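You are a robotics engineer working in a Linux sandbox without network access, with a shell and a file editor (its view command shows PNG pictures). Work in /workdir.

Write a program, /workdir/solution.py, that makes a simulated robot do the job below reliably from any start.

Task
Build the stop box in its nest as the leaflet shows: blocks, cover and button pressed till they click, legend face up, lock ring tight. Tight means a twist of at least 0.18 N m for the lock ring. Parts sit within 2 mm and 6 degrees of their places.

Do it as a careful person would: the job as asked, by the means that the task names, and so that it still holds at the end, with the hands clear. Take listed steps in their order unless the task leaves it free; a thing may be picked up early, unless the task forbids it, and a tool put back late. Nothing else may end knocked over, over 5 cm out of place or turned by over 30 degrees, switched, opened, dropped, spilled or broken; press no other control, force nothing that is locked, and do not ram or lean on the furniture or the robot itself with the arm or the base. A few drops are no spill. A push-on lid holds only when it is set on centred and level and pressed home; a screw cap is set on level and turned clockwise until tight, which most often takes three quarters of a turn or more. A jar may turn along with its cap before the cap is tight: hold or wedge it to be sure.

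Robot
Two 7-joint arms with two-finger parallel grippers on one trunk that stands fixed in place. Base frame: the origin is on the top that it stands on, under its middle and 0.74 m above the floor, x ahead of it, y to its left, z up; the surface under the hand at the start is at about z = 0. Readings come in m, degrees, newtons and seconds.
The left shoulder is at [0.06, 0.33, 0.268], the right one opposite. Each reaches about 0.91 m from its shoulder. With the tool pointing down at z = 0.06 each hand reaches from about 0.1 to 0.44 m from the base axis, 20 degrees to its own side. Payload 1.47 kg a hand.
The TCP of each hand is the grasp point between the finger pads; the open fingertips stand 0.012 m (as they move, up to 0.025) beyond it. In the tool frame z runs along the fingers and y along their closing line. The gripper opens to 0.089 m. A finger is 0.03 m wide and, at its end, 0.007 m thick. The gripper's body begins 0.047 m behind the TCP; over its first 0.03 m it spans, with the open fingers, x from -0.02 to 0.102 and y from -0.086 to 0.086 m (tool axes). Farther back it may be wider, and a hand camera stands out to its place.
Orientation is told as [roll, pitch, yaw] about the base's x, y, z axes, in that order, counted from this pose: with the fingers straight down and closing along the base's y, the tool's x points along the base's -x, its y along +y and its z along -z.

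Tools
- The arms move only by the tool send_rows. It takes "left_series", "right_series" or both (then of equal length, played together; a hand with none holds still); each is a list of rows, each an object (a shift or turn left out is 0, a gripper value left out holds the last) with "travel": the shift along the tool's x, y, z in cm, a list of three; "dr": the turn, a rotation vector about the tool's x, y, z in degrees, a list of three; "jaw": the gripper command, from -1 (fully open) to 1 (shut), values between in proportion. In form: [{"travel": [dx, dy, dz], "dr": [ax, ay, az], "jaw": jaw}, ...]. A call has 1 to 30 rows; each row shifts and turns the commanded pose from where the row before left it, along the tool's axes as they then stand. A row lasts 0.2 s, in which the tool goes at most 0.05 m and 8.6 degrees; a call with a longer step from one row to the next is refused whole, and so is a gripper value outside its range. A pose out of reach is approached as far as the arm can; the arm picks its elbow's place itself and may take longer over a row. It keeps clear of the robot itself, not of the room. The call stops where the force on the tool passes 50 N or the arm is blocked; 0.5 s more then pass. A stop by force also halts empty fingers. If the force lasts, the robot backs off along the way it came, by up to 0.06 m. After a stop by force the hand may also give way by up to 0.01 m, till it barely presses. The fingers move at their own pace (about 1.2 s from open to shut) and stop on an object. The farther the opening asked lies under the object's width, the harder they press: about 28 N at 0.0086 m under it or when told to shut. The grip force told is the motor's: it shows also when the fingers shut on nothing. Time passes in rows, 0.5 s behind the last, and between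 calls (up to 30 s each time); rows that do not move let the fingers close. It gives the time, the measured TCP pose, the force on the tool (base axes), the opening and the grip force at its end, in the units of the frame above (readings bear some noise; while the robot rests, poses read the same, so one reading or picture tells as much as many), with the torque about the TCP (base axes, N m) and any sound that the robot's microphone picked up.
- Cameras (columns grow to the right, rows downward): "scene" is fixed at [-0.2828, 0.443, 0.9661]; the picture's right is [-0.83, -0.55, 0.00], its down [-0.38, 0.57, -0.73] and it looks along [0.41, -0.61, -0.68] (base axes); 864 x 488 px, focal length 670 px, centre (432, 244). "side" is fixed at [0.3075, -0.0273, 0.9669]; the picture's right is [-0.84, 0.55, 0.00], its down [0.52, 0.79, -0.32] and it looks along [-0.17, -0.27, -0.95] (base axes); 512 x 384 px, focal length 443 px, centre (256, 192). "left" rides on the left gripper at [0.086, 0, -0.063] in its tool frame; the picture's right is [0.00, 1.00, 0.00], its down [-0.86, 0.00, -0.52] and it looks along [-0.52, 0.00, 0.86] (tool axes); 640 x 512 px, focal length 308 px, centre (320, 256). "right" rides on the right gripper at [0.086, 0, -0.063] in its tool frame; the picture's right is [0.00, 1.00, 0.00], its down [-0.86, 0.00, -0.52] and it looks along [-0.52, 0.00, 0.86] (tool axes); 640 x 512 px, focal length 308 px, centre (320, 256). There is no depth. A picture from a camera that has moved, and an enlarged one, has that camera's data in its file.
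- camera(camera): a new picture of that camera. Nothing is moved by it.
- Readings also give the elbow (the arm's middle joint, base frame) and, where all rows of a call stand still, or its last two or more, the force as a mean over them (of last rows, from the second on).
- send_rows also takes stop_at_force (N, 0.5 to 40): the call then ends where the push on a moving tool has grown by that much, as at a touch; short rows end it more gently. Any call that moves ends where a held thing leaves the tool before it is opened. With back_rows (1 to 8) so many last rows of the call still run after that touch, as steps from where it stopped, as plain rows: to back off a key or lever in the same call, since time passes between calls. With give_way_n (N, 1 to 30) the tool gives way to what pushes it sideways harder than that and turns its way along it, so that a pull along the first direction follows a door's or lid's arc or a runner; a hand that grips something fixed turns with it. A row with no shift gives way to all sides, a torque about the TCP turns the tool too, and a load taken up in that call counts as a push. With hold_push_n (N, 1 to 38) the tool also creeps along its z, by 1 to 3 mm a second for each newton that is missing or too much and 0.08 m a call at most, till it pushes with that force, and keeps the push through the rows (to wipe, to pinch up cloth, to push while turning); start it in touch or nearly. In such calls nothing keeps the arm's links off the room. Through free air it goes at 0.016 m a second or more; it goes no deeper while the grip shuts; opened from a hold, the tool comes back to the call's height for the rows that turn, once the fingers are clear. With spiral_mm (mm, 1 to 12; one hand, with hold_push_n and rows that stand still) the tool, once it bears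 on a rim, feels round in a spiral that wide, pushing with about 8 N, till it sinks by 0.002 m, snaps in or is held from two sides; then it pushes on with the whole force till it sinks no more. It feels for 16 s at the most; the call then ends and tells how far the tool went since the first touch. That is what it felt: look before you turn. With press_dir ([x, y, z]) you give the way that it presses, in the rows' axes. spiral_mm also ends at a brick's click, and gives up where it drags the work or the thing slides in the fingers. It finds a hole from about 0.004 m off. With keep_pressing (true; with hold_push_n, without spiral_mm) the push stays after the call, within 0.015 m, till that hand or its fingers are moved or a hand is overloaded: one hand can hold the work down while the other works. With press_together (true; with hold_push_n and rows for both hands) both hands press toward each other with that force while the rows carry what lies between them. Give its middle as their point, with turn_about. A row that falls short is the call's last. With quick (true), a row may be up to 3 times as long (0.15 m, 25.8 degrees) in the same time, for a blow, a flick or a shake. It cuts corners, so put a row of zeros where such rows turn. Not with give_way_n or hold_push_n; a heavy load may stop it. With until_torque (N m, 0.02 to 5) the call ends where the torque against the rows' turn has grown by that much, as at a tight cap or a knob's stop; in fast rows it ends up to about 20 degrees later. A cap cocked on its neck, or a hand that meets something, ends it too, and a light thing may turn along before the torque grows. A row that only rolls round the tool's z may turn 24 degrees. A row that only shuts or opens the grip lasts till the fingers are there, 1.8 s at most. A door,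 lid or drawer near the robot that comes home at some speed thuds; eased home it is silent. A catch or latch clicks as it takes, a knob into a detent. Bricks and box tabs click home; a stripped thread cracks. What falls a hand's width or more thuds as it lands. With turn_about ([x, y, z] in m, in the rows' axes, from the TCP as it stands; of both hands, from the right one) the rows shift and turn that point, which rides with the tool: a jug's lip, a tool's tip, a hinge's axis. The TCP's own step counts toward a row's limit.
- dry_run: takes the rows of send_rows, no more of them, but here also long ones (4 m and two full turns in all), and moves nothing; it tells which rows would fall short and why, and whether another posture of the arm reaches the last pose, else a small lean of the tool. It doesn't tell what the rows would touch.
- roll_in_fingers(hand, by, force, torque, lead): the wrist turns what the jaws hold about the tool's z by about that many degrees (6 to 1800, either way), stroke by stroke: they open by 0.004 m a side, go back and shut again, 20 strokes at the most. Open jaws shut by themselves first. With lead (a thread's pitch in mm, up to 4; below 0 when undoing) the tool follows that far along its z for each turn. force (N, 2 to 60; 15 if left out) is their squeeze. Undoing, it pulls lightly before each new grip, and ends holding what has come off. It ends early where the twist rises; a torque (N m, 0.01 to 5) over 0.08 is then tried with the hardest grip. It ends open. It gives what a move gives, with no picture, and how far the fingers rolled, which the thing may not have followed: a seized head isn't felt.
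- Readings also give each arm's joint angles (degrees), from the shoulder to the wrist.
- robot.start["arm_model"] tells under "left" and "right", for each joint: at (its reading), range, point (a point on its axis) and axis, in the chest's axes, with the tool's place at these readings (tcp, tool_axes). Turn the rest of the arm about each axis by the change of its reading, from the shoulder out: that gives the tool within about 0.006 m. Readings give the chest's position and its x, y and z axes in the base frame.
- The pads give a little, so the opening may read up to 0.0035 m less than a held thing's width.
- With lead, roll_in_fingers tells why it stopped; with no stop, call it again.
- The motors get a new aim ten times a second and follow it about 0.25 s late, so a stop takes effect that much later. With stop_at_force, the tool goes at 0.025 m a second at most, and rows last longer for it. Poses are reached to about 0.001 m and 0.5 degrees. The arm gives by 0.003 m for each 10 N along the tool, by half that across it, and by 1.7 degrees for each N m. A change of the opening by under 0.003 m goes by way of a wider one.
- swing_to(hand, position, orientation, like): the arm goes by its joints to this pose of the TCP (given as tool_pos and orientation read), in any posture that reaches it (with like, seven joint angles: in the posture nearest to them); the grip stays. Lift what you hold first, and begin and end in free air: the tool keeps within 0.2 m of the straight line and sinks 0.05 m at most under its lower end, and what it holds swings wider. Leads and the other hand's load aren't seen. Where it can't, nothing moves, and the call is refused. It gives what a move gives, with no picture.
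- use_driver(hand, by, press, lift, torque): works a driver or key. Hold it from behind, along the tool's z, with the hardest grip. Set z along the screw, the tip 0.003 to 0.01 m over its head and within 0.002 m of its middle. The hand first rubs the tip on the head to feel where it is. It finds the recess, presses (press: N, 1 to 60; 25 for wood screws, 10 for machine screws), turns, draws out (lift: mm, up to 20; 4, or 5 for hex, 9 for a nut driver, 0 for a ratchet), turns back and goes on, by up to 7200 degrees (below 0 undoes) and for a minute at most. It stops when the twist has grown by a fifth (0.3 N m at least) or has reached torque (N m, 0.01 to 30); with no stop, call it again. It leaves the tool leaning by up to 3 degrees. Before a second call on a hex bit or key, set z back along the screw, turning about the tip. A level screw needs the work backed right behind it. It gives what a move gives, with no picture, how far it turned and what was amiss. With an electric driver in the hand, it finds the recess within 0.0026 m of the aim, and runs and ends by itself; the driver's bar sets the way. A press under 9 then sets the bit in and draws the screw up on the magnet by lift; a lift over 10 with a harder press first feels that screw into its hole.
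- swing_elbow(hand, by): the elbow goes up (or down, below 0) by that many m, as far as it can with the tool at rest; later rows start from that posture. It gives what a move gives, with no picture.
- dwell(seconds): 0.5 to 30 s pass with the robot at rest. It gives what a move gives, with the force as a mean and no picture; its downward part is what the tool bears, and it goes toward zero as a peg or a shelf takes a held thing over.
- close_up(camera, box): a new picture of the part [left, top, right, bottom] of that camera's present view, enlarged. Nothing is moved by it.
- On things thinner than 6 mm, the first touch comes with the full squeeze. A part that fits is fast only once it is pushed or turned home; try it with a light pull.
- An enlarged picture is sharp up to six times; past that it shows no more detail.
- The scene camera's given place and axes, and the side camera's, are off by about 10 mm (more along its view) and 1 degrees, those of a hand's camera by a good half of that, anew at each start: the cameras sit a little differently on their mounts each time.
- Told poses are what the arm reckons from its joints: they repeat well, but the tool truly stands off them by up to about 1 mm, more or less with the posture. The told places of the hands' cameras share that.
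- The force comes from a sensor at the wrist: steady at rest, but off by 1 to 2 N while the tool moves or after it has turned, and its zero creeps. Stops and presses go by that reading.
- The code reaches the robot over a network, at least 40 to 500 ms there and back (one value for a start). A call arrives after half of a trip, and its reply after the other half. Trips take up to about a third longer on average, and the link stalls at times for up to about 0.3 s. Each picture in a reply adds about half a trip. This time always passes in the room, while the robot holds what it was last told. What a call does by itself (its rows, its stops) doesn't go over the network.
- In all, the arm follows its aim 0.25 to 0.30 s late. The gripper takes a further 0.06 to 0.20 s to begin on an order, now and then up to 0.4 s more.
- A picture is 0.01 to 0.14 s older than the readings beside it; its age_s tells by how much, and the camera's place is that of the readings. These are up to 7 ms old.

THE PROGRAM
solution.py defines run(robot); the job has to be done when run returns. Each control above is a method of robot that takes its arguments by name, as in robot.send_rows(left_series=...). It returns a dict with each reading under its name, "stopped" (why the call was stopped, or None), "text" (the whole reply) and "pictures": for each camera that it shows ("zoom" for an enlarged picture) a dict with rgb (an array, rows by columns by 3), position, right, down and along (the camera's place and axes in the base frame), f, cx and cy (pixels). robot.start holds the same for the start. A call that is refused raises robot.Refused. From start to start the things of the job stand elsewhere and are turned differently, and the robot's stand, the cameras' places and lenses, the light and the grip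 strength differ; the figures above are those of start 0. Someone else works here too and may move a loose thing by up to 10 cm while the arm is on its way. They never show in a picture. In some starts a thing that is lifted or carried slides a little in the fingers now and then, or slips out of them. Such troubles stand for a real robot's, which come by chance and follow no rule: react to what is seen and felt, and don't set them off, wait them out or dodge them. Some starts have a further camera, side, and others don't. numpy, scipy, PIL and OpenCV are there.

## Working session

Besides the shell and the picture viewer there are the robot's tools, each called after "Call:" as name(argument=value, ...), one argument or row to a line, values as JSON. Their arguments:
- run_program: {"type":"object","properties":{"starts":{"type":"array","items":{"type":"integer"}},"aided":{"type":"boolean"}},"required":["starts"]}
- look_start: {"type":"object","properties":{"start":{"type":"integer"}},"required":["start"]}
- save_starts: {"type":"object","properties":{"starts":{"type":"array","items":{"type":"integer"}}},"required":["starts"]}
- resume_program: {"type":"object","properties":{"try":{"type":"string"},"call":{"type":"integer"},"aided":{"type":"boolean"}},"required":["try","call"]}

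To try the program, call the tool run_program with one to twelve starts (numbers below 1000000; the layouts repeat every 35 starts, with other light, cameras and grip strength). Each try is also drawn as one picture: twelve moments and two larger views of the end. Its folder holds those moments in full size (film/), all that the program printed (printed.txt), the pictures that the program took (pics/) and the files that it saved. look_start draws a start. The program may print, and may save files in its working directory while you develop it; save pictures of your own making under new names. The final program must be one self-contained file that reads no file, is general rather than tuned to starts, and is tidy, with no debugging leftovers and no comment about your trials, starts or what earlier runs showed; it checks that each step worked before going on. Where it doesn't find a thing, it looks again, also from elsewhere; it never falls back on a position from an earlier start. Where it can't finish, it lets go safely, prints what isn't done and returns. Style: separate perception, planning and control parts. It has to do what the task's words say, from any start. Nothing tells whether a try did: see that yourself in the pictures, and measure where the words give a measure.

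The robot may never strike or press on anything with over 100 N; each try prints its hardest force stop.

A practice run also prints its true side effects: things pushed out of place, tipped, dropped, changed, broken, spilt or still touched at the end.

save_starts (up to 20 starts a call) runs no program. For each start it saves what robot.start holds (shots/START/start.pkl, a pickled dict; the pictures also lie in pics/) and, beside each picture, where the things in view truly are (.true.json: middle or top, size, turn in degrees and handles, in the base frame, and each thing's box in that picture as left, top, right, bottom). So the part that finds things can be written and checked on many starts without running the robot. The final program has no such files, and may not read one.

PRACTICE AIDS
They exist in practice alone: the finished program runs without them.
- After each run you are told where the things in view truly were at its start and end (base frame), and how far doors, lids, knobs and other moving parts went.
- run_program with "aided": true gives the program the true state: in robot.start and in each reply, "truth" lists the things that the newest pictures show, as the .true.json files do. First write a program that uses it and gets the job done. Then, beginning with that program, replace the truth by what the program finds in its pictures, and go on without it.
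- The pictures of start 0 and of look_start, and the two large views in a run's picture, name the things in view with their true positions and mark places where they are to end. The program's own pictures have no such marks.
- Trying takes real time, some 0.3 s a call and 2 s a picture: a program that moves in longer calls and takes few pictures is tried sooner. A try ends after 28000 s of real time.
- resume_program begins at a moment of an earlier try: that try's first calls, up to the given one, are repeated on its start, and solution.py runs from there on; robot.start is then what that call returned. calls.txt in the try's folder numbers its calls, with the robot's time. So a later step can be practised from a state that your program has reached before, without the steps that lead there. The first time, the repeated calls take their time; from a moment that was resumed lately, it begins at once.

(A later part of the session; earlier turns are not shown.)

```bash
cd /workdir; cat src/70_job.py
```

```text
# ======================================================================================
# Control: the steps of the leaflet
# ======================================================================================

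def round_about(radius, count):
    """Offsets to try one after another: the middle, then a ring round it."""
    angles = np.linspace(-np.pi, np.pi, count, endpoint=False)
    return [(0, 0), *zip(radius * np.cos(angles), radius * np.sin(angles))]


@dataclass
class Seat:
    """Where a part goes, in the frame of the box, and how it is brought there."""
    kind: Kind
    pose: np.ndarray
    side: float  # toward which the hand's camera is to stand; None if the part may not be turned for that
    clear: float  # the height over the seat from which the part is aimed
    short_by: float  # a part that stops higher than this over the seat has caught on an edge
    opening: float  # the gap of the fingers as they let go
    lowest: float = -2  # the height over the seat down to which the hand feels for it
    seems_farther: float = 0  # how much farther from the camera than it is the held part looks, by its rounded edges
    follow_up: object = None  # what is done to the part once the fingers have let go


class Assembly:
    """Fits the parts one by one."""
    POCKETS = -16.2, 0, 16.2
    PITCH = 1.5  # of the ring's thread
    TIGHT = 0.25  # N m

    def __init__(self, hands, nest):
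        self.hands, self.arm = hands, hands.arms["right"]
        self.nest = nest
        self.outward = self.arm.chain.bearing(nest) - heading(nest)
        self.landmarks = [Thing(KINDS["rim"], nest), Thing(KINDS["slot"], nest)]
        self.clicks_due = 0
        self.presses = []

    def steps(self):
        """What fits each of the parts, in their order."""
        return [partial(self.fit_block, pocket=pocket) for pocket in self.POCKETS] + [
            self.fit_gland, self.fit_cover, self.fit_legend, self.fit_ring, self.fit_button]

    def place(self, seat):
        """Brings a part onto its seat, wherever it lies or falls on the way; returns it as it sits."""
        seated = Thing(seat.kind, self.nest @ seat.pose)
        for _ in range(16):
            try:
                if self.try_placing(seat, seated):
                    self.hands.planner.fixed.append(seated)
                    return seated
            except Mishap as mishap:
                print(f"Trying again: {mishap}.")
                note("MISHAP", mishap)  #D
        raise Unfinished(f"the {seat.kind.name} could not be fitted")

    def try_placing(self, seat, seated):
        """Tells whether the part has got onto its seat; it may first have to be set down and taken anew."""
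        hands = self.hands
        if hands.load:
            hands.put_aside()
        thing = hands.find(seated)
        if is_at(thing, seated.pose, seat.short_by):
            hands.planner.loose.remove(thing)
            if not seat.follow_up:
                return True
        elif hands.pick_up(thing, seated.pose if seat.side is None else None):
            self.set_in(seat)
        else:
            return False
        if seat.follow_up:
            seat.follow_up()
        if not self.sees(seated):
            hands.astray.append(seated)
            raise Mishap(f"the {seat.kind.name} is not seen on its seat")
        return True

    def set_in(self, seat):
        """Puts the carried part on its seat and lets go."""
        hands, load, pose = self.hands, self.hands.load, seat.pose
        if seat.side is not None:
            pose = min(seat.kind.alike(pose), key=lambda pose: abs(wrap(heading(load.tool_for(pose)) - seat.side)))
        if not hands.travel(shift(z=seat.clear + 15) @ load.tool_for(self.nest @ pose)):
            raise Mishap("the hand did not get over the box")
        if not any(self.insert(seat, pose, round_about(*ring)) for ring in ((0.75, 2), (0.9, 4), (1.4, 6), (2, 6))):
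            raise Mishap(f"the {seat.kind.name} did not go in")
        hands.release(seat.opening)
        hands.rise(min(seat.clear + 10, 50))

    def sees(self, thing):
        view = self.arm.look(thing.middle, 50)
        log_truth(self.hands, thing.kind, thing.pose)  #D
        return sits_there(view, thing, self.hands.planner.fixed)

    def aim_at(self, seat, pose):
        """Holds the part over a pose in the box, and finds from two pictures where the tool has to go."""
        hands, arm, load = self.hands, self.arm, self.hands.load
        hands.move(shift(z=seat.clear) @ load.tool_for(self.nest @ pose), step=5, stop_at_force=4)
        below = arm.look(moved(self.nest, (0, 0, 40)), 56)
        view = arm.look(moved(arm.pose @ load.held, load.kind.solid.middle), max(load.kind.solid.radius + 8, 36))
        held = measure_in_hand(view, load.kind, load.held)
        if held is None:
            load.upright = False
            raise Mishap(f"the {load.kind.name} does not sit in the fingers as it should")
        load.held = held
        parts = [thing for thing in hands.planner.fixed if thing.kind.grips] + [Thing(load.kind, below.tool @ held)]
        box = measure_box(below, self.nest, self.landmarks, parts)
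        log_aim(hands, view, held, box)  #D
        return load.tool_for(box @ pose) @ shift(x=-seat.seems_farther)

    def insert(self, seat, pose, offsets):
        """Lowers the part; where it catches on an edge, it is tried a little beside. Tells whether it went in."""
        hands, arm, tool = self.hands, self.arm, self.aim_at(seat, pose)
        clicks, weight = self.clicks(), arm.weigh()
        for offset in offsets:
            goal = shift(z=seat.lowest) @ tool @ shift(*offset)
            hands.move(at_height(goal, arm.aim[2, 3]))
            hands.move(goal, step=2, stop_at_force=3)
            note("insert", np.array(offset), "short by %.1f" % (arm.pose[2, 3] - tool[2, 3]))  #D
            if arm.pose[2, 3] < tool[2, 3] + seat.short_by:
                return True
            arm.weigh()
            if self.clicks() > clicks:
                return True
            hands.rise(3)
            if hands.lifts_box(weight):
                hands.move(goal, step=1, stop_at_force=8)
                note("ENGAGED", "short by %.1f" % (arm.pose[2, 3] - tool[2, 3]))  #D
                return True
        hands.move(shift(z=seat.clear) @ tool, step=15)
        return False

    def clicks(self):
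        """How many parts have been heard to click home and have stayed there."""
        return self.arm.sounds.count("snap") - self.arm.sounds.count("pop")

    def all_clicked(self):
        return self.clicks() >= self.clicks_due

    def click_home(self, tips, gap):
        """Presses on the last part till it has clicked, and on earlier ones if one of them has sprung out."""
        self.clicks_due += 1
        self.presses.append((tips, gap))
        self.press_till_clicked()

    def press_till_clicked(self):
        for forces in ((2, 3, 3, 4, 4, 6, 8), (4, 8, 12, 16, 22)):
            for tips, gap in reversed(self.presses):
                if not self.all_clicked():
                    self.press(tips, gap, forces, self.all_clicked)
        if not self.all_clicked():
            raise Unfinished("a part does not click home")

    def press(self, tips, gap, forces, done, proud=6):
        """Presses with the fingertips on a part that stands at most so proud, ever harder till it is done.

        Returns how far below the given place the fingertips got.
        """
        hands, arm, touch = self.hands, self.arm, self.nest @ tips @ shift(z=-fingertip(gap) - 1)
        above = shift(z=proud) @ touch
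        if distance(arm.aim, above) > 70 or angle_between(arm.aim, above) > 15:
            if not hands.travel(shift(z=20) @ above, gap):
                raise Unfinished("the hand did not get over the box")
        arm.set_gap(gap)
        arm.follow(at_height(above, arm.aim[2, 3]), above, step=10)
        for force in forces:
            arm.follow(shift(z=-12) @ touch, step=1, stop_at_force=force)
            note("press", force, "at %.1f" % (arm.pose[2, 3] - touch[2, 3]))  #D
            if done():
                break
        depth = touch[2, 3] - arm.pose[2, 3]
        hands.rise(24 + proud)
        return depth

    def fit_block(self, kind, pocket):
        self.landmarks.append(self.place(Seat(kind, shift(pocket, 0, 10), side=0, clear=48, short_by=3.5, opening=44)))
        self.click_home(hand_at(pocket + 7, 0, 51, 0), 14)

    def fit_gland(self, kind):
        self.place(Seat(kind, shift(32.5, 0, 14.5), side=None, clear=52, short_by=17.5, opening=34, lowest=13,
                        seems_farther=0.4, follow_up=self.push_gland))

    def push_gland(self):
        """Pushes the gland down its slot with the shut fingers."""
        def is_down():
            return self.arm.pose[2, 3] - fingertip(0) < 37.8

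        side = 180 * round(heading(inverse(self.nest) @ self.arm.aim) / 180)
        self.press(hand_at(41.5, 0, 35.2, side), 0, (5, 10, 16), is_down, proud=20)

    def fit_cover(self, kind):
        cover = self.place(Seat(kind, shift(z=29), side=self.outward, clear=45, short_by=3.5, opening=84,
                                seems_farther=0.7))
        self.landmarks, self.presses = [cover], []
        self.click_home(hand_at(0, 0, 62, self.outward + wrap(45 - self.outward, 90)), 62)

    def fit_legend(self, kind):
        self.place(Seat(kind, shift(z=62), side=None, clear=34, short_by=6, opening=70, seems_farther=0.25))

    def fit_ring(self, kind):
        ring = self.place(Seat(kind, shift(z=74), side=self.outward, clear=24, short_by=1.5, opening=44, lowest=-4,
                               follow_up=partial(self.try_thread, kind)))
        self.square_legend()
        self.screw_ring()
        ring.pose = at_height(ring.pose, 65)
        if not self.sees(ring):
            raise Unfinished("the lock ring is not down on the legend")
        self.press_till_clicked()

    def try_thread(self, kind):
        """Presses lightly on the ring. Its thread catches one way up only, so one that sinks is turned over."""
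        if self.press(hand_at(0, 0, 84, self.outward), 25, [2], done=lambda: True) > 5:
            self.hands.take_for_flipped(Thing(kind, self.nest @ shift(z=65), exact=True))
            raise Mishap("the thread of the ring did not catch")

    def over_box(self, height, wrist, gap):
        """Brings the hand over the middle of the box, with the wrist joint at about that angle."""
        tool = hand_at(*self.nest[:2, 3], height, self.arm.chain.bearing(self.nest) - wrist)
        if not self.hands.travel(tool, gap):
            raise Unfinished("the hand did not get over the box")

    def reach_round(self, width, tips, wrist):
        """Brings the open fingers round a part on the cover, with their tips at that height once they grip it."""
        self.over_box(tips + fingertip(width) + 25, wrist, width + 11)
        if not self.arm.follow(shift(z=-25) @ self.arm.aim, step=5, stop_at_force=5):
            raise Unfinished("the fingers did not get round a part on the cover")

    def square_legend(self):
        """Turns the legend back if it is askew; it is loose until the ring is tight."""
        arm, things = self.arm, self.hands.planner.fixed
        legend = next(thing for thing in things if thing.kind.lettered)
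        for wrist in (0, 50, -50, 100):
            self.over_box(145, wrist, 69)
            askew = lettering_turn(arm.look(legend.middle, 42), legend, things)
            if askew is not None:
                if abs(askew) < 3.5:
                    return
                self.reach_round(58, 63, -askew / 2)
                arm.set_gap(54)
                arm.roll(askew, abs(askew) / np.ceil(abs(askew) / 8))
                arm.set_gap(69)

    def screw_ring(self):
        """Runs the ring down its thread in light strokes, and tightens it once it resists."""
        arm, turned, resistance = self.arm, 0, 0.09
        self.reach_round(33, 77, -108)
        while turned < 3600:
            start = arm.aim
            arm.set_gap(29)
            free = arm.roll(216, 24, sink=0.1, until_torque=resistance)
            turned += (heading(start) - heading(arm.aim) + 20) % 360 - 20
            height = max(77 - turned * self.PITCH / 360, 68.5)
            arm.set_gap(44)
            if free and turned < 2600:
                arm.roll(-216, 24)
                arm.follow(at_height(start, height + fingertip(33)))
                continue
            self.reach_round(33, height, 0)
            if self.tighten():
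                self.hands.rise(50)
                return
            turned, resistance = turned + 60, min(resistance + 0.04, 0.2)
            self.reach_round(33, height, -108)
        raise Unfinished("the lock ring did not get tight")

    def tighten(self):
        """Turns the ring slowly with the hardest grip; tells whether the twist rose enough."""
        arm = self.arm
        slack = arm.twist
        arm.set_gap(0)
        arm.roll(45, 1.5, until_torque=0.18)
        for _ in range(14):
            if arm.twist - slack > self.TIGHT:
                break
            arm.roll(1.5, 1.5)
        twist = arm.twist
        arm.set_gap(44)
        note("tighten", slack, twist, arm.twist)  #D
        return twist - (slack + arm.twist) / 2 > 0.21

    def fit_button(self, kind):
        button = self.place(Seat(kind, shift(z=79), side=self.outward, clear=25, short_by=6, opening=52, lowest=3,
                                 seems_farther=0.8))
        self.click_home(hand_at(0, 0, 107, self.outward), 0)
        self.arm.set_gap(FULL_GAP)
        if not self.sees(button):
            raise Unfinished("the button is not down on its seat")


def run(robot):
    hands = Hands(robot)
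    left_to_do = ["red block", "green block", "red block", "gland", "cover", "legend", "ring", "button"]
    try:
        hands.start()
        assembly = Assembly(hands, hands.survey([KINDS[name] for name in left_to_do]))
        for fit in assembly.steps():
            note("STEP", left_to_do[0])  #D
            fit(KINDS[left_to_do[0]])
            del left_to_do[0]
    except (Unfinished, robot.Refused) as trouble:
        print(f"Stopped: {trouble}. Not done: {', '.join(left_to_do)}.")
    finally:
        hands.withdraw()
```

```bash
cd /workdir; cat src/00_head.py src/10_shapes.py src/25_kinds.py
```

```text
"""Builds the emergency stop box in its nest.

Lengths are in mm and angles in degrees; only the class Arm speaks the robot's units.
A pose is a 4 x 4 matrix, in the base frame unless its name says otherwise.
"""
import heapq
import re
from collections import Counter
from dataclasses import dataclass
from functools import cached_property, partial
from itertools import combinations, islice, product
from operator import itemgetter

import cv2
import numpy as np
from scipy import ndimage
from scipy.optimize import linear_sum_assignment
from scipy.spatial import ConvexHull, cKDTree
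from scipy.spatial.transform import Rotation

SCORE = itemgetter(0)  # of a pair that begins with its score


# ======================================================================================
# Geometry
# ======================================================================================

def shift(x=0.0, y=0.0, z=0.0):
    pose = np.eye(4)
    pose[:3, 3] = x, y, z
    return pose


def turn(x=0.0, y=0.0, z=0.0):
    """The turn given by a rotation vector."""
    pose = np.eye(4)
    pose[:3, :3] = cv2.Rodrigues(np.radians([x, y, z]))[0]
    return pose


def motion(vector):
    """A shift followed by a turn, from six numbers."""
    return shift(*vector[:3]) @ turn(*vector[3:6])


def inverse(pose):
    back = np.eye(4)
    back[:3, :3] = pose[:3, :3].T
    back[:3, 3] = -pose[:3, :3].T @ pose[:3, 3]
    return back


def moved(pose, points):
    return np.asarray(points, float) @ pose[:3, :3].T + pose[:3, 3]


def turn_between(first, second):
    """The rotation vector from one pose to another, in the axes of the first."""
    return Rotation.from_matrix(first[:3, :3].T @ second[:3, :3]).as_rotvec(degrees=True)


def angle_between(first, second):
    return np.linalg.norm(turn_between(first, second))


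def distance(first, second):
    return np.linalg.norm(first[:3, 3] - second[:3, 3])


def apart(first, second):
    """The distance of two points as seen from above."""
    return np.hypot(first[0] - second[0], first[1] - second[1])


def blend(first, second, share):
    between = first @ turn(*turn_between(first, second) * share)
    between[:3, 3] += (second[:3, 3] - first[:3, 3]) * share
    return between


def heading(pose):
    return np.degrees(np.arctan2(pose[1, 0], pose[0, 0]))


def lean(pose):
    """How far a pose's z axis is from straight up."""
    return np.degrees(np.arccos(np.clip(pose[2, 2], -1, 1)))


def wrap(angle, period=360):
    return (angle + period / 2) % period - period / 2


def box(xs, ys, zs, chamfer=0.0):
    """The corners of a box, given by its two limits along each axis."""
    corners = np.array([(x, y, z) for x in xs for y in ys for z in zs], float)
    if not chamfer:
        return corners
    inward = np.sign(corners.mean(0) - corners) * chamfer
    return np.vstack([corners + inward * (1 - axis) for axis in np.eye(3)])


def lathe(*profile, sides=48):
    """The corners of a body round the z axis, from (radius, height) pairs."""
    angles = np.linspace(0, 2 * np.pi, sides, endpoint=False)
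    return np.array([(r * np.cos(a), r * np.sin(a), z) for r, z in profile for a in angles])


def at_height(pose, height):
    return shift(z=height - pose[2, 3]) @ pose


def stood(pose):
    """The nearest pose that stands upright on the table."""
    return shift(*pose[:2, 3]) @ turn(z=heading(pose))


POINT_DOWN = turn(y=180)


def hand_at(x, y, z, side, tilt=0.0):
    """The tool pointing down with its camera toward side; a tilt leans the wrist the camera's way."""
    return shift(x, y, z) @ turn(z=side) @ turn(y=tilt) @ turn(z=180) @ POINT_DOWN


# ======================================================================================
# Shapes of the parts and of the hand
# ======================================================================================

class Solid:
    """A union of convex pieces that tells which of its edges an eye sees.

    Blank pieces hide edges but have none of their own. Marks are further edges, each a closed or
    open line of points with the direction that it faces. A bore is given by its two rims.
    """

    def __init__(self, pieces, blanks=(), marks=(), bore=(), creases=False, spacing=1.5):
        self.pieces = list(pieces) + list(blanks)
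        self.bore = bore
        self.corners = np.vstack(self.pieces)
        self.middle = (self.corners.min(0) + self.corners.max(0)) / 2
        self.radius = np.linalg.norm(self.corners - self.middle, axis=1).max()
        hulls = [ConvexHull(piece) for piece in self.pieces]
        self.planes = [np.unique(hull.equations.round(6), axis=0) for hull in hulls]
        lines = [line for hull in hulls[:len(pieces)] for line in self._hull_edges(hull, creases)]
        for points, facing in marks:
            points = np.asarray(points, float)
            lines += [(a, b, facing, facing, True) for a, b in zip(points, points[1:])]
        samples = []
        for a, b, left, right, sharp in lines:
            length = np.linalg.norm(b - a)
            count = int(round(length / spacing + 0.2))
            samples += [np.r_[a + (b - a) * (i + 0.5) / count, (b - a) / length, left, right, sharp]
                        for i in range(count)]
        self.samples = np.array(samples).reshape(-1, 13)

    @staticmethod
    def _hull_edges(hull, creases):
        for face, neighbours in enumerate(hull.neighbors):
            for other in neighbours[neighbours > face]:
                left, right = hull.equations[[face, other], :3]
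                if left @ right < 0.9999:
                    a, b = hull.points[np.intersect1d(hull.simplices[face], hull.simplices[other])]
                    yield a, b, left, right, creases and left @ right < 0.6

    @cached_property
    def cloud(self):
        """Points that fill the solid."""
        points = [self.corners]
        for piece, planes in zip(self.pieces, self.planes):
            steps = [slice(low + 0.1, high - 0.1, 1j * (2 + (high - low) // 5))
                     for low, high in zip(piece.min(0), piece.max(0))]
            grid = np.mgrid[tuple(steps)].reshape(3, -1).T
            points.append(grid[(grid @ planes[:, :3].T + planes[:, 3]).max(1) < 0])
        return np.vstack(points)

    def crossed(self, points, eye):
        """For each line of sight: whether the solid lies before the point, and whether behind it."""
        before, behind = np.zeros((2, len(points)), bool)
        for planes in self.planes:
            height = points @ planes[:, :3].T + planes[:, 3] + 0.05
            slope = (eye - points) @ planes[:, :3].T + 1e-12
            reach = -height / slope
            enter = np.where(slope < 0, reach, -np.inf).max(1)
            leave = np.where(slope > 0, reach, np.inf).min(1)
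            before |= (enter < leave) & (leave > 0)
            behind |= (enter < leave) & (leave <= 0)
        return before, behind

    def edges(self, eye):
        """Points on the visible edges, their directions, their outward normals, which are outline."""
        points, along, left, right = (self.samples[:, i:i + 3] for i in (0, 3, 6, 9))
        sight = eye - points
        sight /= np.linalg.norm(sight, axis=1, keepdims=True)
        faces = np.stack([(left * sight).sum(1), (right * sight).sum(1)])
        contour = faces.prod(0) < 0
        chosen = np.flatnonzero(contour | (faces.min(0) > 0.15) & (self.samples[:, 12] > 0))
        before, behind = self.crossed(points[chosen], eye)
        chosen, behind = chosen[~before], behind[~before]
        return points[chosen], along[chosen], (left + right)[chosen], contour[chosen] & ~behind


UP = (0, 0, 1)


def circle(radius, height):
    points = lathe((radius, height))
    return np.vstack([points, points[:1]])


def along_x(points):
    return moved(turn(y=90), points)


def rim_marks():
    """The edges of the base's rim: the inner ones, and the outer ones as seen from across the base."""
    marks = []
    for wall in (turn(z=angle) for angle in (0, 90, 180, 270)):
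        for ends in ((-28, -13), (13, 28)):
            marks.append((moved(wall, [(31.15, y, 36) for y in ends]), UP))
            marks.append((moved(wall, [(34.15, y, 36) for y in ends]), moved(wall, (-0.93, 0, -0.37))))
    return marks


def slot_marks():
    """The sides of the slot, on both faces of its wall and across the rim."""
    marks = []
    for y in (-10, 10):
        marks += [([(31, y, 20), (31, y, 35)], (-1, 0, 0)), ([(34, y, 20), (34, y, 35)], (1, 0, 0)),
                  ([(31, y, 36), (34, y, 36)], UP)]
    return marks


# Each part stands on z = 0 of its own frame. The base's frame lies on the table under its middle,
# with x toward the slot; the gland's lies under its groove, with x toward its nose.
BLOCK = Solid([box((-6.05, 6.05), (-17.1, 17.1), (0, 40.4), 1.1)], blanks=[box((-2.5, 2.5), (-4, 4), (39, 44))])
GLAND = Solid([box((-4.7, -1.7), (-13.1, 13.1), (0, 20.7)), box((1.7, 4.7), (-13.1, 13.1), (0, 20.7)),
               along_x(lathe((11.65, 4.7), (11.65, 21), sides=6) @ turn(z=30)[:3, :3]) + (0, 0, 10.1),
               along_x(lathe((8.7, 21), (8.7, 26), (3.7, 29.2), sides=32)) + (0, 0, 10.1)],
              blanks=[box((-1.8, 1.8), (-9.7, 9.7), (0, 20.7))], creases=True)
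COVER = Solid([box((-34.15, 34.15), (-34.15, 34.15), (5.2, 33.4), 1.5),
               lathe((11.1, 33.4), (11.1, 45.6), (10.1, 47), sides=32)],
              blanks=[lathe((5, 47), (5, 61), sides=12)])
LEGEND = Solid([lathe((28.7, 0), (29.25, 0.55), (29.25, 2.35), (28.7, 2.9), sides=72)],
               bore=(circle(11.3, 0), circle(11.3, 2.9)))
RING = Solid([lathe((16.1, 0), (16.1, 10))], marks=[(circle(12.4, 10), UP), (circle(12.4, 0), (0, 0, -1))],
             bore=(circle(10, 0), circle(10, 10)), creases=True)
BUTTON = Solid([lathe((20.2, 12.5), (20.2, 21.5), (15, 26.5), (8, 27.7), (2, 28), sides=64),
                lathe((10.4, 0), (10.4, 12.5), sides=32)])
WALLS = [moved(turn(z=angle), box((31, 34.5), (-34.5, 34.5), (6, 36))) for angle in (0, 90, 180, 270)]
NEST = Solid([box((-55.35, 55.35), (-55.35, 55.35), (0, 6))],
             blanks=[*WALLS, box((-40, 40), (-40, 40), (6, 16))], spacing=3)
STAND = Solid([], blanks=[box((-28, 28), (-28, 28), (0, 7)), lathe((16, 7), (16, 16), sides=12),
                          lathe((11, 16), (11, 22), sides=12)])
RIM = Solid([], blanks=[box((-30, 30), (-30, 30), (6, 7))], marks=rim_marks(), spacing=2)
SLOT = Solid([], blanks=[box((-30, 30), (-30, 30), (6, 7))], marks=slot_marks(), spacing=1)
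TRUNK = Solid([], blanks=[lathe((50, 0), (50, 62), sides=24), box((-60, 78), (-26, 26), (100, 127)),
                          lathe((20, 0), (20, 600), sides=12)])

FULL_GAP = 88.7
CAMERA_MOUNT = shift(86, 0, -63) @ turn(y=-31.16) @ turn(z=90)


def fingertip(gap):
    """How far the fingertips stand beyond the TCP: they swing on links of 55 mm."""
    return np.sqrt(55 ** 2 - (35.47 - (FULL_GAP - gap) / 2) ** 2) - 31.04


def fingers(gap):
    """The two fingers in the tool's frame."""
    tip, inner = fingertip(gap), gap / 2
    one = [box((-14.5, 14.5), (inner, inner + 6), (tip - 37, tip)),
           box((-16, 16), (inner + 5, inner + 12), (tip - 45, tip - 16)),
           box((-18, 18), (inner + 3, inner + 24), (tip - 80, tip - 38))]
    return Solid([], blanks=one + [piece * (1, -1, 1) for piece in one])

# ======================================================================================
# The things of the job
# ======================================================================================

@dataclass
class Grip:
    """How a part is held to fit it: where the fingertips go and to which side the camera stands, in its frame."""
    tips: tuple
    side: float
    width: float

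    @property
    def tool(self):
        return hand_at(*self.tips, self.side) @ shift(z=-fingertip(self.width))


@dataclass
class Faces:
    """Two opposite faces by which a part can be moved. Their frame lies midway, with y from one to the other."""
    frame: np.ndarray
    width: float
    size: tuple

    @cached_property
    def points(self):
        x, z = np.mgrid[-0.45:0.45:7j, -0.45:0.45:7j].reshape(2, -1)
        return moved(self.frame, np.c_[x * self.size[0], 0 * x, z * self.size[1]])


def diameters(height, width, size):
    return [Faces(shift(z=height) @ turn(z=angle), width, size) for angle in range(0, 180, 15)]


@dataclass(eq=False)
class Kind:
    """A kind of thing: how it looks and how it is held."""
    name: str
    solid: Solid
    colours: tuple = ()  # the main one first
    channels: np.ndarray = None
    period: int = 0  # the least turn about its z axis that leaves its shape the same; 0 for a round one
    grips: tuple = ()
    faces: tuple = ()
    flip: np.ndarray = None  # a half turn that leaves its outline about the same
    rolls: tuple = (np.eye(4),)  # other turns that hardly change its outline
    marks: tuple = ()  # points that look dark and tell its sides apart, the ways they face, and the marks' width
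    lettered: bool = False
    thin: bool = False
    steady: float = 6  # the lean from which it safely settles upright
    supports: tuple = (0,)  # the heights at which it may be laid out
    weight: float = 0.1  # N

    def period_at(self, pose):
        """The least turn on the table that leaves it the same as it lies."""
        return self.period if abs(pose[2, 2]) > 0.999 else 360

    def alike(self, pose):
        """The poses in which it fills the same space."""
        return [pose @ turn(z=angle) for angle in range(0, 360, self.period or 15)]

    def turn_between(self, first, second):
        """The angle between two poses, leaving out turns that do not change its outline."""
        return min(angle_between(first, pose) for side in (second, second @ self.flip) for pose in self.alike(side))


@dataclass(eq=False)
class Thing:
    kind: Kind
    pose: np.ndarray
    exact: bool = False  # whether the pose was measured from several sides

    @property
    def middle(self):
        return moved(self.pose, self.kind.solid.middle)

    @property
    def cloud(self):
        return moved(self.pose, self.kind.solid.cloud)


def flip_at(height):
    return shift(z=2 * height) @ turn(x=180)


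def spots(xs, ys, z, facing=UP):
    points = np.array([(x, y, z) for x in xs for y in ys], float)
    return points, np.tile(facing, (len(points), 1))


def round_spots(radius, height):
    points = lathe((radius, height), sides=16)
    return points, points * (1, 1, 0) / radius + (0, 0, 0.3)


def marks(width, *groups):
    return *(np.vstack(column) for column in zip(*groups)), width


BLOCK_TRAITS = dict(
    grips=[Grip((7, 0, 31), 0, 34)],
    faces=[Faces(shift(z=20), 34, (12, 40)), Faces(shift(z=20) @ turn(z=90), 12, (34, 40))],
    flip=flip_at(20.2),
    marks=marks(0, spots((-1, 1), (-2, 2), 44), *(spots([2.5 * way], (-2, 0, 2), 42, (way, 0, 0)) for way in (1, -1)),
                *(spots((-1.2, 0, 1.2), [4 * way], 42, (0, way, 0)) for way in (1, -1))))
KINDS = {kind.name: kind for kind in (
    Kind("nest", NEST, (WHITE, GREY, DARK), HUE, 90, weight=0.7),
    Kind("stand", STAND, (DARK,), weight=0),
    Kind("rim", RIM, channels=BRIGHTNESS),
    Kind("slot", SLOT, channels=BRIGHTNESS),
    Kind("red block", BLOCK, (RED,), HUE, 180, **BLOCK_TRAITS),
    Kind("green block", BLOCK, (GREEN,), HUE, 180, **BLOCK_TRAITS),
    Kind("gland", GLAND, (DARK, GREY, SHADE), BRIGHTNESS, 360,
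         grips=[Grip((8.5, 0, 10.5), side, 26.2) for side in (180, 0)],
         faces=[Faces(shift(z=10.3), 26, (9, 20)), Faces(shift(8, 0, 10.3) @ turn(x=90), 20.5, (25, 11)),
                Faces(shift(12.2, 0, 10.1) @ turn(z=90), 33.8, (7, 7))],
         rolls=[shift(z=10.25) @ turn(x=angle) @ shift(z=-10.25) for angle in range(0, 180, 15)],
         flip=flip_at(10.25), marks=marks(1.5, spots((-1.9, 1.9), range(-8, 9, 2), 0, (0, 0, -1)))),
    Kind("cover", COVER, (YELLOW,), HUE, 90, weight=0.55,
         grips=[Grip((0, 0, 14), 0, 68)], faces=[Faces(shift(z=20) @ turn(z=angle), 68, (40, 26)) for angle in (0, 90)],
         flip=flip_at(19.3), marks=marks(0, round_spots(11.1, 41))),
    Kind("legend", LEGEND, (YELLOW,), HUE, 0,
         grips=[Grip((0, 0, -1.5), 0, 58)], faces=diameters(1.5, 58, (6, 3)), flip=flip_at(1.45), supports=(16, 0),
         lettered=True, thin=True, steady=78,
         marks=marks(1.5, spots(range(-15, 16, 2), (20.5, 22), 2.9), spots(range(-9, 10, 2), (-21.5, -18.5), 2.9))),
    Kind("ring", RING, (DARK, GREY, SHADE), BRIGHTNESS, 0,
         grips=[Grip((0, 0, 3), 0, 32.8)], faces=diameters(5, 32.8, (5, 10)), flip=flip_at(5)),
    Kind("button", BUTTON, (RED,), HUE, 0,
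         grips=[Grip((0, 0, 10), 0, 39.6)], faces=diameters(17, 39.6, (5, 9)),
         flip=flip_at(17.5), marks=marks(11, spots((-2, 2), (-2, 2), 0, (0, 0, -1)))))}
```

```bash
cd /workdir; cat src/45_plan.py src/50_arm.py
```

```text
STATIONS = [hand_at(x, y, 380, side, tilt) for x, y, side, tilt in (
    (380, -480, -25, -19), (300, -400, -10, -12), (360, -230, 0, 0), (250, -150, 45, -19), (400, -50, 35, -19),
    (340, 60, 20, 0))]
MORE_STATIONS = [hand_at(x, y, 380, side, tilt) for x, y, side, tilt in (
    (200, 120, 70, -19), (340, -520, -20, 0), (200, -520, -60, -19))]
PARKING = {"left": hand_at(290, 523, 380, 40), "right": hand_at(290, -523, 380, -40)}
TILT_LIMITS = -72, 32  # beyond these the wrist or the camera would meet the table
LOWEST_TIP = 0.5


def in_work_area(point):
    return -30 < point[0] < 640 and -740 < point[1] < 400


def hand_boxes(opening, width=0, load=None):
    """The low and high corners of boxes that fill the hand's half of positive y, as it closes on a width."""
    tip, inner, outer = fingertip(width or opening), width / 2, opening / 2
    held = [moved(load.held, load.kind.solid.corners)] if load else []
    return np.array([((-15, inner, tip - 18), (15, outer + 7, tip)),
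                     ((-17.5, inner, tip - 44), (17.5, outer + 13, tip - 18)),
                     ((-19, -40, -50), (19, outer + 26, tip - 44)),
                     ((-22, -60, -100), (22, max(outer + 42, 60), -47)),
                     ((-42, -55, -330), (42, 55, -90)),
                     ((0, -22, -125), (104, 22, -55)),
                     ((100, -22, -125), (118, 22, -70))] + [(part.min(0), part.max(0)) for part in held], float)


def clearance(cloud, tool, boxes):
    """How far a cloud of points stays from the hand, up to 40; negative where it reaches in."""
    local = moved(inverse(tool), cloud)
    local[:, 1] = np.abs(local[:, 1])
    local = local[((local > boxes[:, 0].min(0) - 40) & (local < boxes[:, 1].max(0) + 40)).all(1), None]
    outside = np.maximum(boxes[:, 0] - local, local - boxes[:, 1])
    return np.min(np.linalg.norm(np.maximum(outside, 0), axis=2) + np.minimum(outside.max(2), 0), initial=40)


def lowest_of_hand(tool, width):
    """The height of the fingertips' lowest corner, or of the rest of the hand less a margin."""
    boxes, up = hand_boxes(width + 4, width), tool[2, :3] * (1, 0, 1)
    heights = (boxes * up).min(1).sum(1) - boxes[:, 1, 1] * abs(tool[2, 1])
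    return tool[2, 3] + min(heights[0], heights[1] - 2, heights[2:].min() - 5)


def righting_tilt(held, otherwise=0.0):
    """The tilt of the hand that brings a held part nearest to upright, and the lean that is then left."""
    x, y, z = held[:3, 2]
    wanted, middle = np.degrees(np.arctan2(-x, -z)), np.mean(TILT_LIMITS)
    tilt = np.clip(middle + wrap(wanted - middle) if abs(y) < 0.5 else otherwise, *TILT_LIMITS)
    return tilt, lean(hand_at(0, 0, 0, 0, tilt) @ held)


@dataclass(eq=False)
class Grasp:
    """How a hand takes a part. A final grasp lets it go straight into the box."""
    side: str
    tool: np.ndarray
    width: float
    opening: float
    final: bool
    merit: float

    def above(self, height):
        """The pose from which the fingers come down on both sides of the part."""
        across = self.tool[:3, 1]
        way = UP - across * across[2]
        return shift(*way * height / way[2]) @ self.tool

    def resembles(self, other):
        return self.side == other.side and self.width == other.width and self.final == other.final \
            and distance(self.tool, other.tool) < 15 and angle_between(self.tool, other.tool) < 12


class Load:
    """A part in a hand. held is its pose in the tool's frame; the fingers centre it as they close."""

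    def __init__(self, thing, grasp, tool, width):
        self.kind, self.grasp, self.width = thing.kind, grasp, width
        self.held = shift(*moved(inverse(tool), grasp.tool[:3, 3]) * (1, 0, 1)) @ inverse(grasp.tool) @ thing.pose
        self.upright = lean(thing.pose) < 4

    def tool_for(self, pose):
        return pose @ inverse(self.held)

    def lowered(self, spot, side):
        """The tool's pose that sets the part down on a spot, as near to upright as it can."""
        tool = hand_at(0, 0, 0, side, righting_tilt(self.held)[0])
        part = Thing(self.kind, tool @ self.held)
        bottom = min(part.cloud[:, 2].min(), lowest_of_hand(tool, self.grasp.width) - 1)
        return shift(*spot - part.middle[:2], -bottom) @ tool


def final_grasps(thing):
    if lean(thing.pose) < 4:
        for (rank, grip), part in product(enumerate(thing.kind.grips), thing.kind.alike(thing.pose)):
            tool = part @ grip.tool
            tool = shift(z=max(0, LOWEST_TIP - lowest_of_hand(tool, grip.width))) @ tool
            yield Grasp("right", tool, grip.width, grip.width + 15, True, 16 - 4 * rank)


def moving_grasps(thing):
    """Grasps by which a part can be carried to the open table, and be turned upright on the way."""
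    for faces in thing.kind.faces:
        frame = thing.pose @ faces.frame
        for across, tilt in product((frame[:3, 1], -frame[:3, 1]), (0, 15, -15, 31, -30, -45, -62)):
            slope = np.degrees(np.arcsin(np.clip(across[2], -1, 1)))
            if abs(slope) < 50:
                side = np.degrees(np.arctan2(across[1], across[0])) + 90
                tool = shift(*frame[:3, 3]) @ turn(z=side) @ turn(x=-slope) @ hand_at(0, 0, 0, 0, tilt)
                tilt_down, lean_left = righting_tilt(inverse(tool) @ thing.pose)
                merit = -0.2 * abs(tilt) - 0.1 * abs(tilt_down) - 0.2 * abs(slope) \
                    - 0.4 * lean_left - 2 * np.clip(lean_left - thing.kind.steady, 0, 10)
                for placed, hold in finger_places(thing, faces, tool, tilt_down):
                    for side, margin in product(("right", "left"), (16, 8)):
                        yield Grasp(side, placed, faces.width, faces.width + margin, False,
                                    merit - 15 * (1 - hold) - 20 * (side == "left") - 0.75 * (16 - margin))


def finger_places(thing, faces, centred, tilt_down):
    """Shifts of a tool from the middle of two faces that keep it off the table, with how well each one holds."""
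    points, tip = moved(inverse(centred) @ thing.pose, faces.points), fingertip(faces.width)
    put_down = hand_at(0, 0, 0, 0, tilt_down)
    put_down[2, 3] = -moved(put_down @ inverse(centred) @ thing.pose, thing.kind.solid.corners)[:, 2].min()
    spare = [(lowest_of_hand(tool, faces.width) - least, tool[2])
             for tool, least in ((centred, LOWEST_TIP), (put_down, -2 if thing.kind.thin else 2))]
    for x in (0, 7, -7, 13, -13, 19, -19):
        deepest = min(14 - tip, *((height + x * up[0]) / -up[2] for height, up in spare))
        for z in deepest - np.array([0, 3, 8, 14]):
            depth = np.minimum(14.5 - np.abs(points[:, 0] - x), np.minimum(z + tip + 1 - points[:, 2], points[:, 2] - z - tip + 34))
            hold = np.mean(np.clip(depth / 3, 0, 1)) * max(1, np.prod(faces.size) / 250)
            if hold > 0.12:
                yield centred @ shift(x, 0, z), np.sqrt(min(hold, 1)) - 0.005 * abs(x)


class Planner:
    """Chooses grasps, free places on the table, viewpoints and routes among the things and the room."""

    def __init__(self, chains):
        self.chains = chains
        self.room = Room([], [])
        self.fixed, self.loose = [], []
        self.failed = []  # grasps that came to nothing

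    def obstacles(self, without=None, around=None):
        things = [thing for thing in self.fixed + self.loose if thing is not without]
        cloud = np.vstack([self.room.cloud, *(thing.cloud for thing in things)])
        return cloud if around is None else cloud[np.linalg.norm(cloud[:, :2] - around[:2], axis=1) < 300]

    def winding(self, side, tool):
        wound = abs(wrap(self.chains[side].bearing(tool) - heading(tool)))
        return 0.01 * wound + 0.3 * max(wound - 130, 0)

    def awkwardness(self, side, tool, boxes, cloud):
        """Lack of room round the hand counts most, then a wrist that is wound up."""
        room = clearance(cloud, tool, boxes)
        return max(20 - room, 0) + 2 * max(4 - room, 0) + 6 * max(-room, 0) + self.winding(side, tool)

    def grasps(self, thing, goal=None, earlier=None):
        """Grasps of a part, the best first; the next one is for when the arm does not reach the last.

        goal is the pose that the part has to take, if it may not be turned otherwise. With an earlier grasp they
        are for the same arm, and one like it is preferred.
        """
        cloud, grasps = self.obstacles(thing, thing.middle), [*final_grasps(thing), *moving_grasps(thing)]
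        queue = [(-grasp.merit - 6 * bool(earlier and grasp.resembles(earlier)), index, False)
                 for index, grasp in enumerate(grasps) if not earlier or grasp.side == earlier.side]
        heapq.heapify(queue)
        barred = []
        while queue:
            cost, index, weighed = heapq.heappop(queue)
            grasp = grasps[index]
            chain = self.chains[grasp.side]
            out = apart(grasp.tool[:3, 3], chain.foot)
            if any(out < other_out + 4 and grasp.resembles(other) for other, other_out in barred):
                continue
            if not weighed:
                cost += self.awkwardness(grasp.side, grasp.tool, hand_boxes(grasp.opening, grasp.width), cloud)
                cost += 40 * sum(grasp.resembles(other) for other in self.failed)
                if grasp.final and goal is not None:
                    cost += self.winding(grasp.side, goal @ inverse(thing.pose) @ grasp.tool)
                heapq.heappush(queue, (cost, index, True))
                continue
            barred.append((grasp, out))
            if chain.reaches(grasp.tool):
                grasp.cost = cost  #D
                yield grasp

    def places(self, side, load, near):
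        """Poses of the tool that set a held part down where the right hand can take it again, the best first."""
        cloud, boxes = self.obstacles(), hand_boxes(load.grasp.opening, load.grasp.width)
        spots = self.room.cells[::2, ::2].reshape(-1, 2)
        reach = np.linalg.norm(spots - self.chains["right"].foot, axis=1)
        spots = spots[(reach > 250) & (reach < 520) & (spots[:, 0] > 180)]
        room = np.minimum(cKDTree(cloud[:, :2]).query(spots)[0],
                          cKDTree(cloud[cloud[:, 2] > 90, :2]).query(spots)[0] - 40)
        merits = np.minimum(room, 85) - 0.05 * np.linalg.norm(spots - near[:2, 3], axis=1)
        options = []
        for spot in spots[np.argsort(-merits)[:200:5]]:
            close, tools = self.obstacles(around=spot), [load.lowered(spot, angle) for angle in range(0, 360, 20)]
            for cost, index in sorted((self.awkwardness(side, tool, boxes, close), i) for i, tool in enumerate(tools)):
                if self.chains[side].reaches(tools[index]):
                    if cost < 8:
                        yield tools[index]
                    else:
                        options.append((cost, tools[index]))
                    break
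        yield from (tool for _, tool in sorted(options, key=SCORE)[:3])
        yield load.grasp.tool

    def viewpoints(self, point, away, count):
        """Poses from which the right hand looks at a point from different sides, about that far away if it can."""
        cloud, boxes, options = self.obstacles(around=point), hand_boxes(FULL_GAP), []
        for (more, tilt), side in product(((0, -8), (60, 0), (120, -25), (140, 25)), range(0, 360, 30)):
            tool = hand_at(*point, side, tilt) @ shift(z=-away - more)
            cost = self.awkwardness("right", tool, boxes, cloud)
            if cost < 10 and self.chains["right"].posture(tool) is not None and self.chains["right"].reaches(tool):
                sight = (tool @ CAMERA_MOUNT)[:3, 3] - point
                options.append((cost + 0.05 * more, tool, sight / np.linalg.norm(sight)))

        def merit(choice):
            apart = min(np.linalg.norm(first[2] - second[2]) for first, second in combinations(choice, 2))
            return 50 * min(apart, 0.6) - np.mean([option[0] for option in choice])

        best = max(combinations(options, count), key=merit, default=options)
        return sorted((option[1] for option in best),
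                      key=lambda tool: wrap(heading(tool) - self.chains["right"].bearing(tool)))

    def route(self, side, start, joints, goal, gap, load, heights):
        """Poses to swing through from above the start, where the arm has these joint angles, to above the goal.

        They are as low as the things allow, and step aside from a tall one before the hand turns.
        """
        chain, cloud, boxes, options = self.chains[side], self.obstacles(), hand_boxes(gap, load=load), []

        def aside(pose):
            ways = pose[:2, 3] - cloud[cloud[:, 2] > min(pose[2, 3], 250), :2]
            way = ways[np.linalg.norm(ways, axis=1).argmin()]
            return shift(*90 * way / (np.linalg.norm(way) + 1e-6)) @ pose

        for height, detours in sorted(product(heights, ((), (0,), (1,), (0, 1))),
                                      key=lambda way: way[0] + 120 * len(way[1])):
            ends = [at_height(pose, max(height, pose[2, 3])) for pose in (start, goal)]
            poses = [ends[0], *(aside(ends[end]) for end in detours), ends[1]]
            postures = [chain.posture(pose) for pose in poses]
            if postures[0] is None and distance(ends[0], start) < 60:
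                postures[0] = joints
            if all(posture is not None for posture in postures):
                tall = cloud[cloud[:, 2] > height - 110]
                rooms = [clearance(tall, chain.forward(posture)[0], boxes) for a, b in zip(postures, postures[1:])
                         for posture in np.linspace(a, b, 2 + int(np.abs(b - a).max() / 4))]
                if min(rooms) >= min(25, max(min(rooms[0], rooms[-1]) - 4, 2)):
                    return poses
                options.append((min(rooms) - 0.01 * height - len(detours), poses))
        return max(options, key=SCORE, default=(0, None))[1]


# ======================================================================================
# Control: one arm with its gripper and camera
# ======================================================================================

class Arm:
    """Speaks to the robot for one arm, and keeps track of the pose that it was last told."""

    def __init__(self, robot, side, readings):
        self.robot, self.side, self.readings = robot, side, readings
        chest = shift(*np.multiply(robot.start["chest position"], 1000))
        chest[:3, :3] = np.transpose(robot.start["chest axes"])
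        self.chain = Chain(robot.start["arm_model"][side], chest)
        self.camera = Camera()
        self.aim = self.pose
        self.sounds = []

    def reading(self, name):
        return self.readings[f"{self.side}_{name}"]

    @property
    def pose(self):
        pose = shift(*np.multiply(self.reading("tool_pos"), 1000))
        pose[:3, :3] = Rotation.from_euler("xyz", self.reading("orientation"), degrees=True).as_matrix()
        return pose @ POINT_DOWN

    @property
    def gap(self):
        return self.reading("finger_gap") * 1000

    @property
    def joints(self):
        return np.array(self.reading("joint angles"))

    @property
    def twist(self):
        """The torque that resists a clockwise turn, seen from above."""
        return self.reading("torque")[2]

    def call(self, control, **arguments):
        reply = getattr(self.robot, control)(**arguments)
        self.readings.update(reply)
        for heard in re.findall(r"^heard: (.*)", reply["text"], re.MULTILINE):
            self.sounds += heard.split(", ")
        log_call(self, control, arguments, reply)  #D
        return reply

    def send(self, rows, **options):
        return self.call("send_rows", **{f"{self.side}_series": rows}, **options)

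    def rows(self, poses, step, swing):
        """Rows that lead from the aim through these poses, each within a step and a swing."""
        rows, here = [], self.aim
        for goal in poses:
            start = here
            count = int(np.ceil(max(distance(here, goal) / step, angle_between(here, goal) / swing, 1e-6)))
            for i in range(count):
                there = blend(start, goal, (i + 1) / count)
                travel, rotation = moved(inverse(here), there[:3, 3]).round(1), turn_between(here, there).round(1)
                rows.append({"travel": (travel / 10).tolist(), "dr": rotation.tolist()})
                here = here @ shift(*travel) @ turn(*rotation)
        return rows

    def follow(self, *poses, step=25.0, swing=8.0, gap=None, **options):
        """Moves through poses in straight lines and tells whether the last one was reached."""
        rows = self.rows(poses, step, swing)
        if gap is not None:
            rows[0]["jaw"] = self.jaw(gap)
        return self.play(rows, **options) and self.arrived(poses[-1])

    def play(self, rows, **options):
        """Sends any number of rows and tells whether they ran to their end."""
        for first in range(0, len(rows), 30):
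            if self.send(rows[first:first + 30], **options)["stopped"]:
                self.aim = self.pose
                return False
        for row in rows:
            self.aim = self.aim @ shift(*np.multiply(row["travel"], 10)) @ turn(*row["dr"])
        return True

    def roll(self, angle, swing, sink=0.0, **options):
        """Turns about the tool's axis, clockwise from above, by a swing to a row; tells whether it got there."""
        row = {"travel": [0, 0, sink / 10], "dr": [0, 0, float(np.copysign(swing, angle))]}
        return self.play([row] * round(abs(angle) / swing), **options)

    def swing(self, pose, halvings=2):
        """Goes to a pose by the joints, in halves if the tool would sag too far; tells whether it got there."""
        joints = self.chain.posture(pose)
        if joints is None:
            return False
        angles = Rotation.from_matrix((pose @ POINT_DOWN)[:3, :3]).as_euler("xyz", degrees=True)
        try:
            self.call("swing_to", hand=self.side, position=(pose[:3, 3] / 1000).tolist(),
                      orientation=angles.tolist(), like=joints.tolist())
        except self.robot.Refused:
            note("refused", halvings, vec(pose), joints)  #D
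            middle = self.chain.forward((joints + self.joints) / 2)[0]
            middle[2, 3] = max(middle[2, 3], min(pose[2, 3], self.aim[2, 3]))
            return halvings > 0 and self.swing(middle, halvings - 1) and self.swing(pose, halvings - 1)
        self.aim = pose
        return self.arrived(pose)

    def arrived(self, pose):
        there = distance(self.pose, pose) < 2.5 and angle_between(self.pose, pose) < 2
        if not there:
            self.aim = self.pose
        return there

    def dry_run(self, pose):
        return self.robot.dry_run(**{f"{self.side}_series": self.rows([pose], 1000, 170)})["text"]

    def can_follow(self, pose):
        """Whether the tool gets to a pose in a straight line."""
        return "fall short" not in self.dry_run(pose)

    def can_reach(self, pose):
        """Whether the tool gets to a pose in any posture."""
        return "no clear posture" not in self.dry_run(pose)

    @staticmethod
    def jaw(gap):
        return float(np.clip(1 - 2 * gap / FULL_GAP, -1, 1))

    def set_gap(self, gap):
        self.send([{"jaw": self.jaw(gap)}])

    def weigh(self):
        """The downward force on the tool at rest."""
        self.call("dwell", seconds=1)
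        return -self.reading("contact_force")[2]

    def look(self, around=None, radius=0.0):
        """A picture from the hand's camera: its whole view, or enlarged round a point."""
        if around is None:
            picture = self.call("camera", camera=self.side)["pictures"][self.side]
        else:
            picture = self.call("close_up", camera=self.side, box=self.frame(around, radius))["pictures"]["zoom"]
        left, _, right = np.linalg.svd(np.column_stack([picture[axis] for axis in ("right", "down", "along")]))
        tool = self.pose
        tool[:3, :3] = left @ right @ CAMERA_MOUNT[:3, :3].T
        log_view(self, picture, tool)  #D
        return View(picture, tool, self.gap, self.camera)

    def frame(self, point, radius):
        """The box of the camera's view that holds a ball."""
        told = self.robot.start["pictures"][self.side]
        size = np.array(told["rgb"].shape[1::-1])
        x, y, depth = moved(inverse(self.pose @ self.camera.mount), point)
        depth = max(depth, 30.0)
        half = np.minimum(size / size[1] * told["f"] * radius / depth, size / 2)
        middle = np.clip((told["cx"] + told["f"] * x / depth, told["cy"] + told["f"] * y / depth), half, size - half)
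        return [int(round(limit)) for limit in (*(middle - half), *(middle + half))]
```

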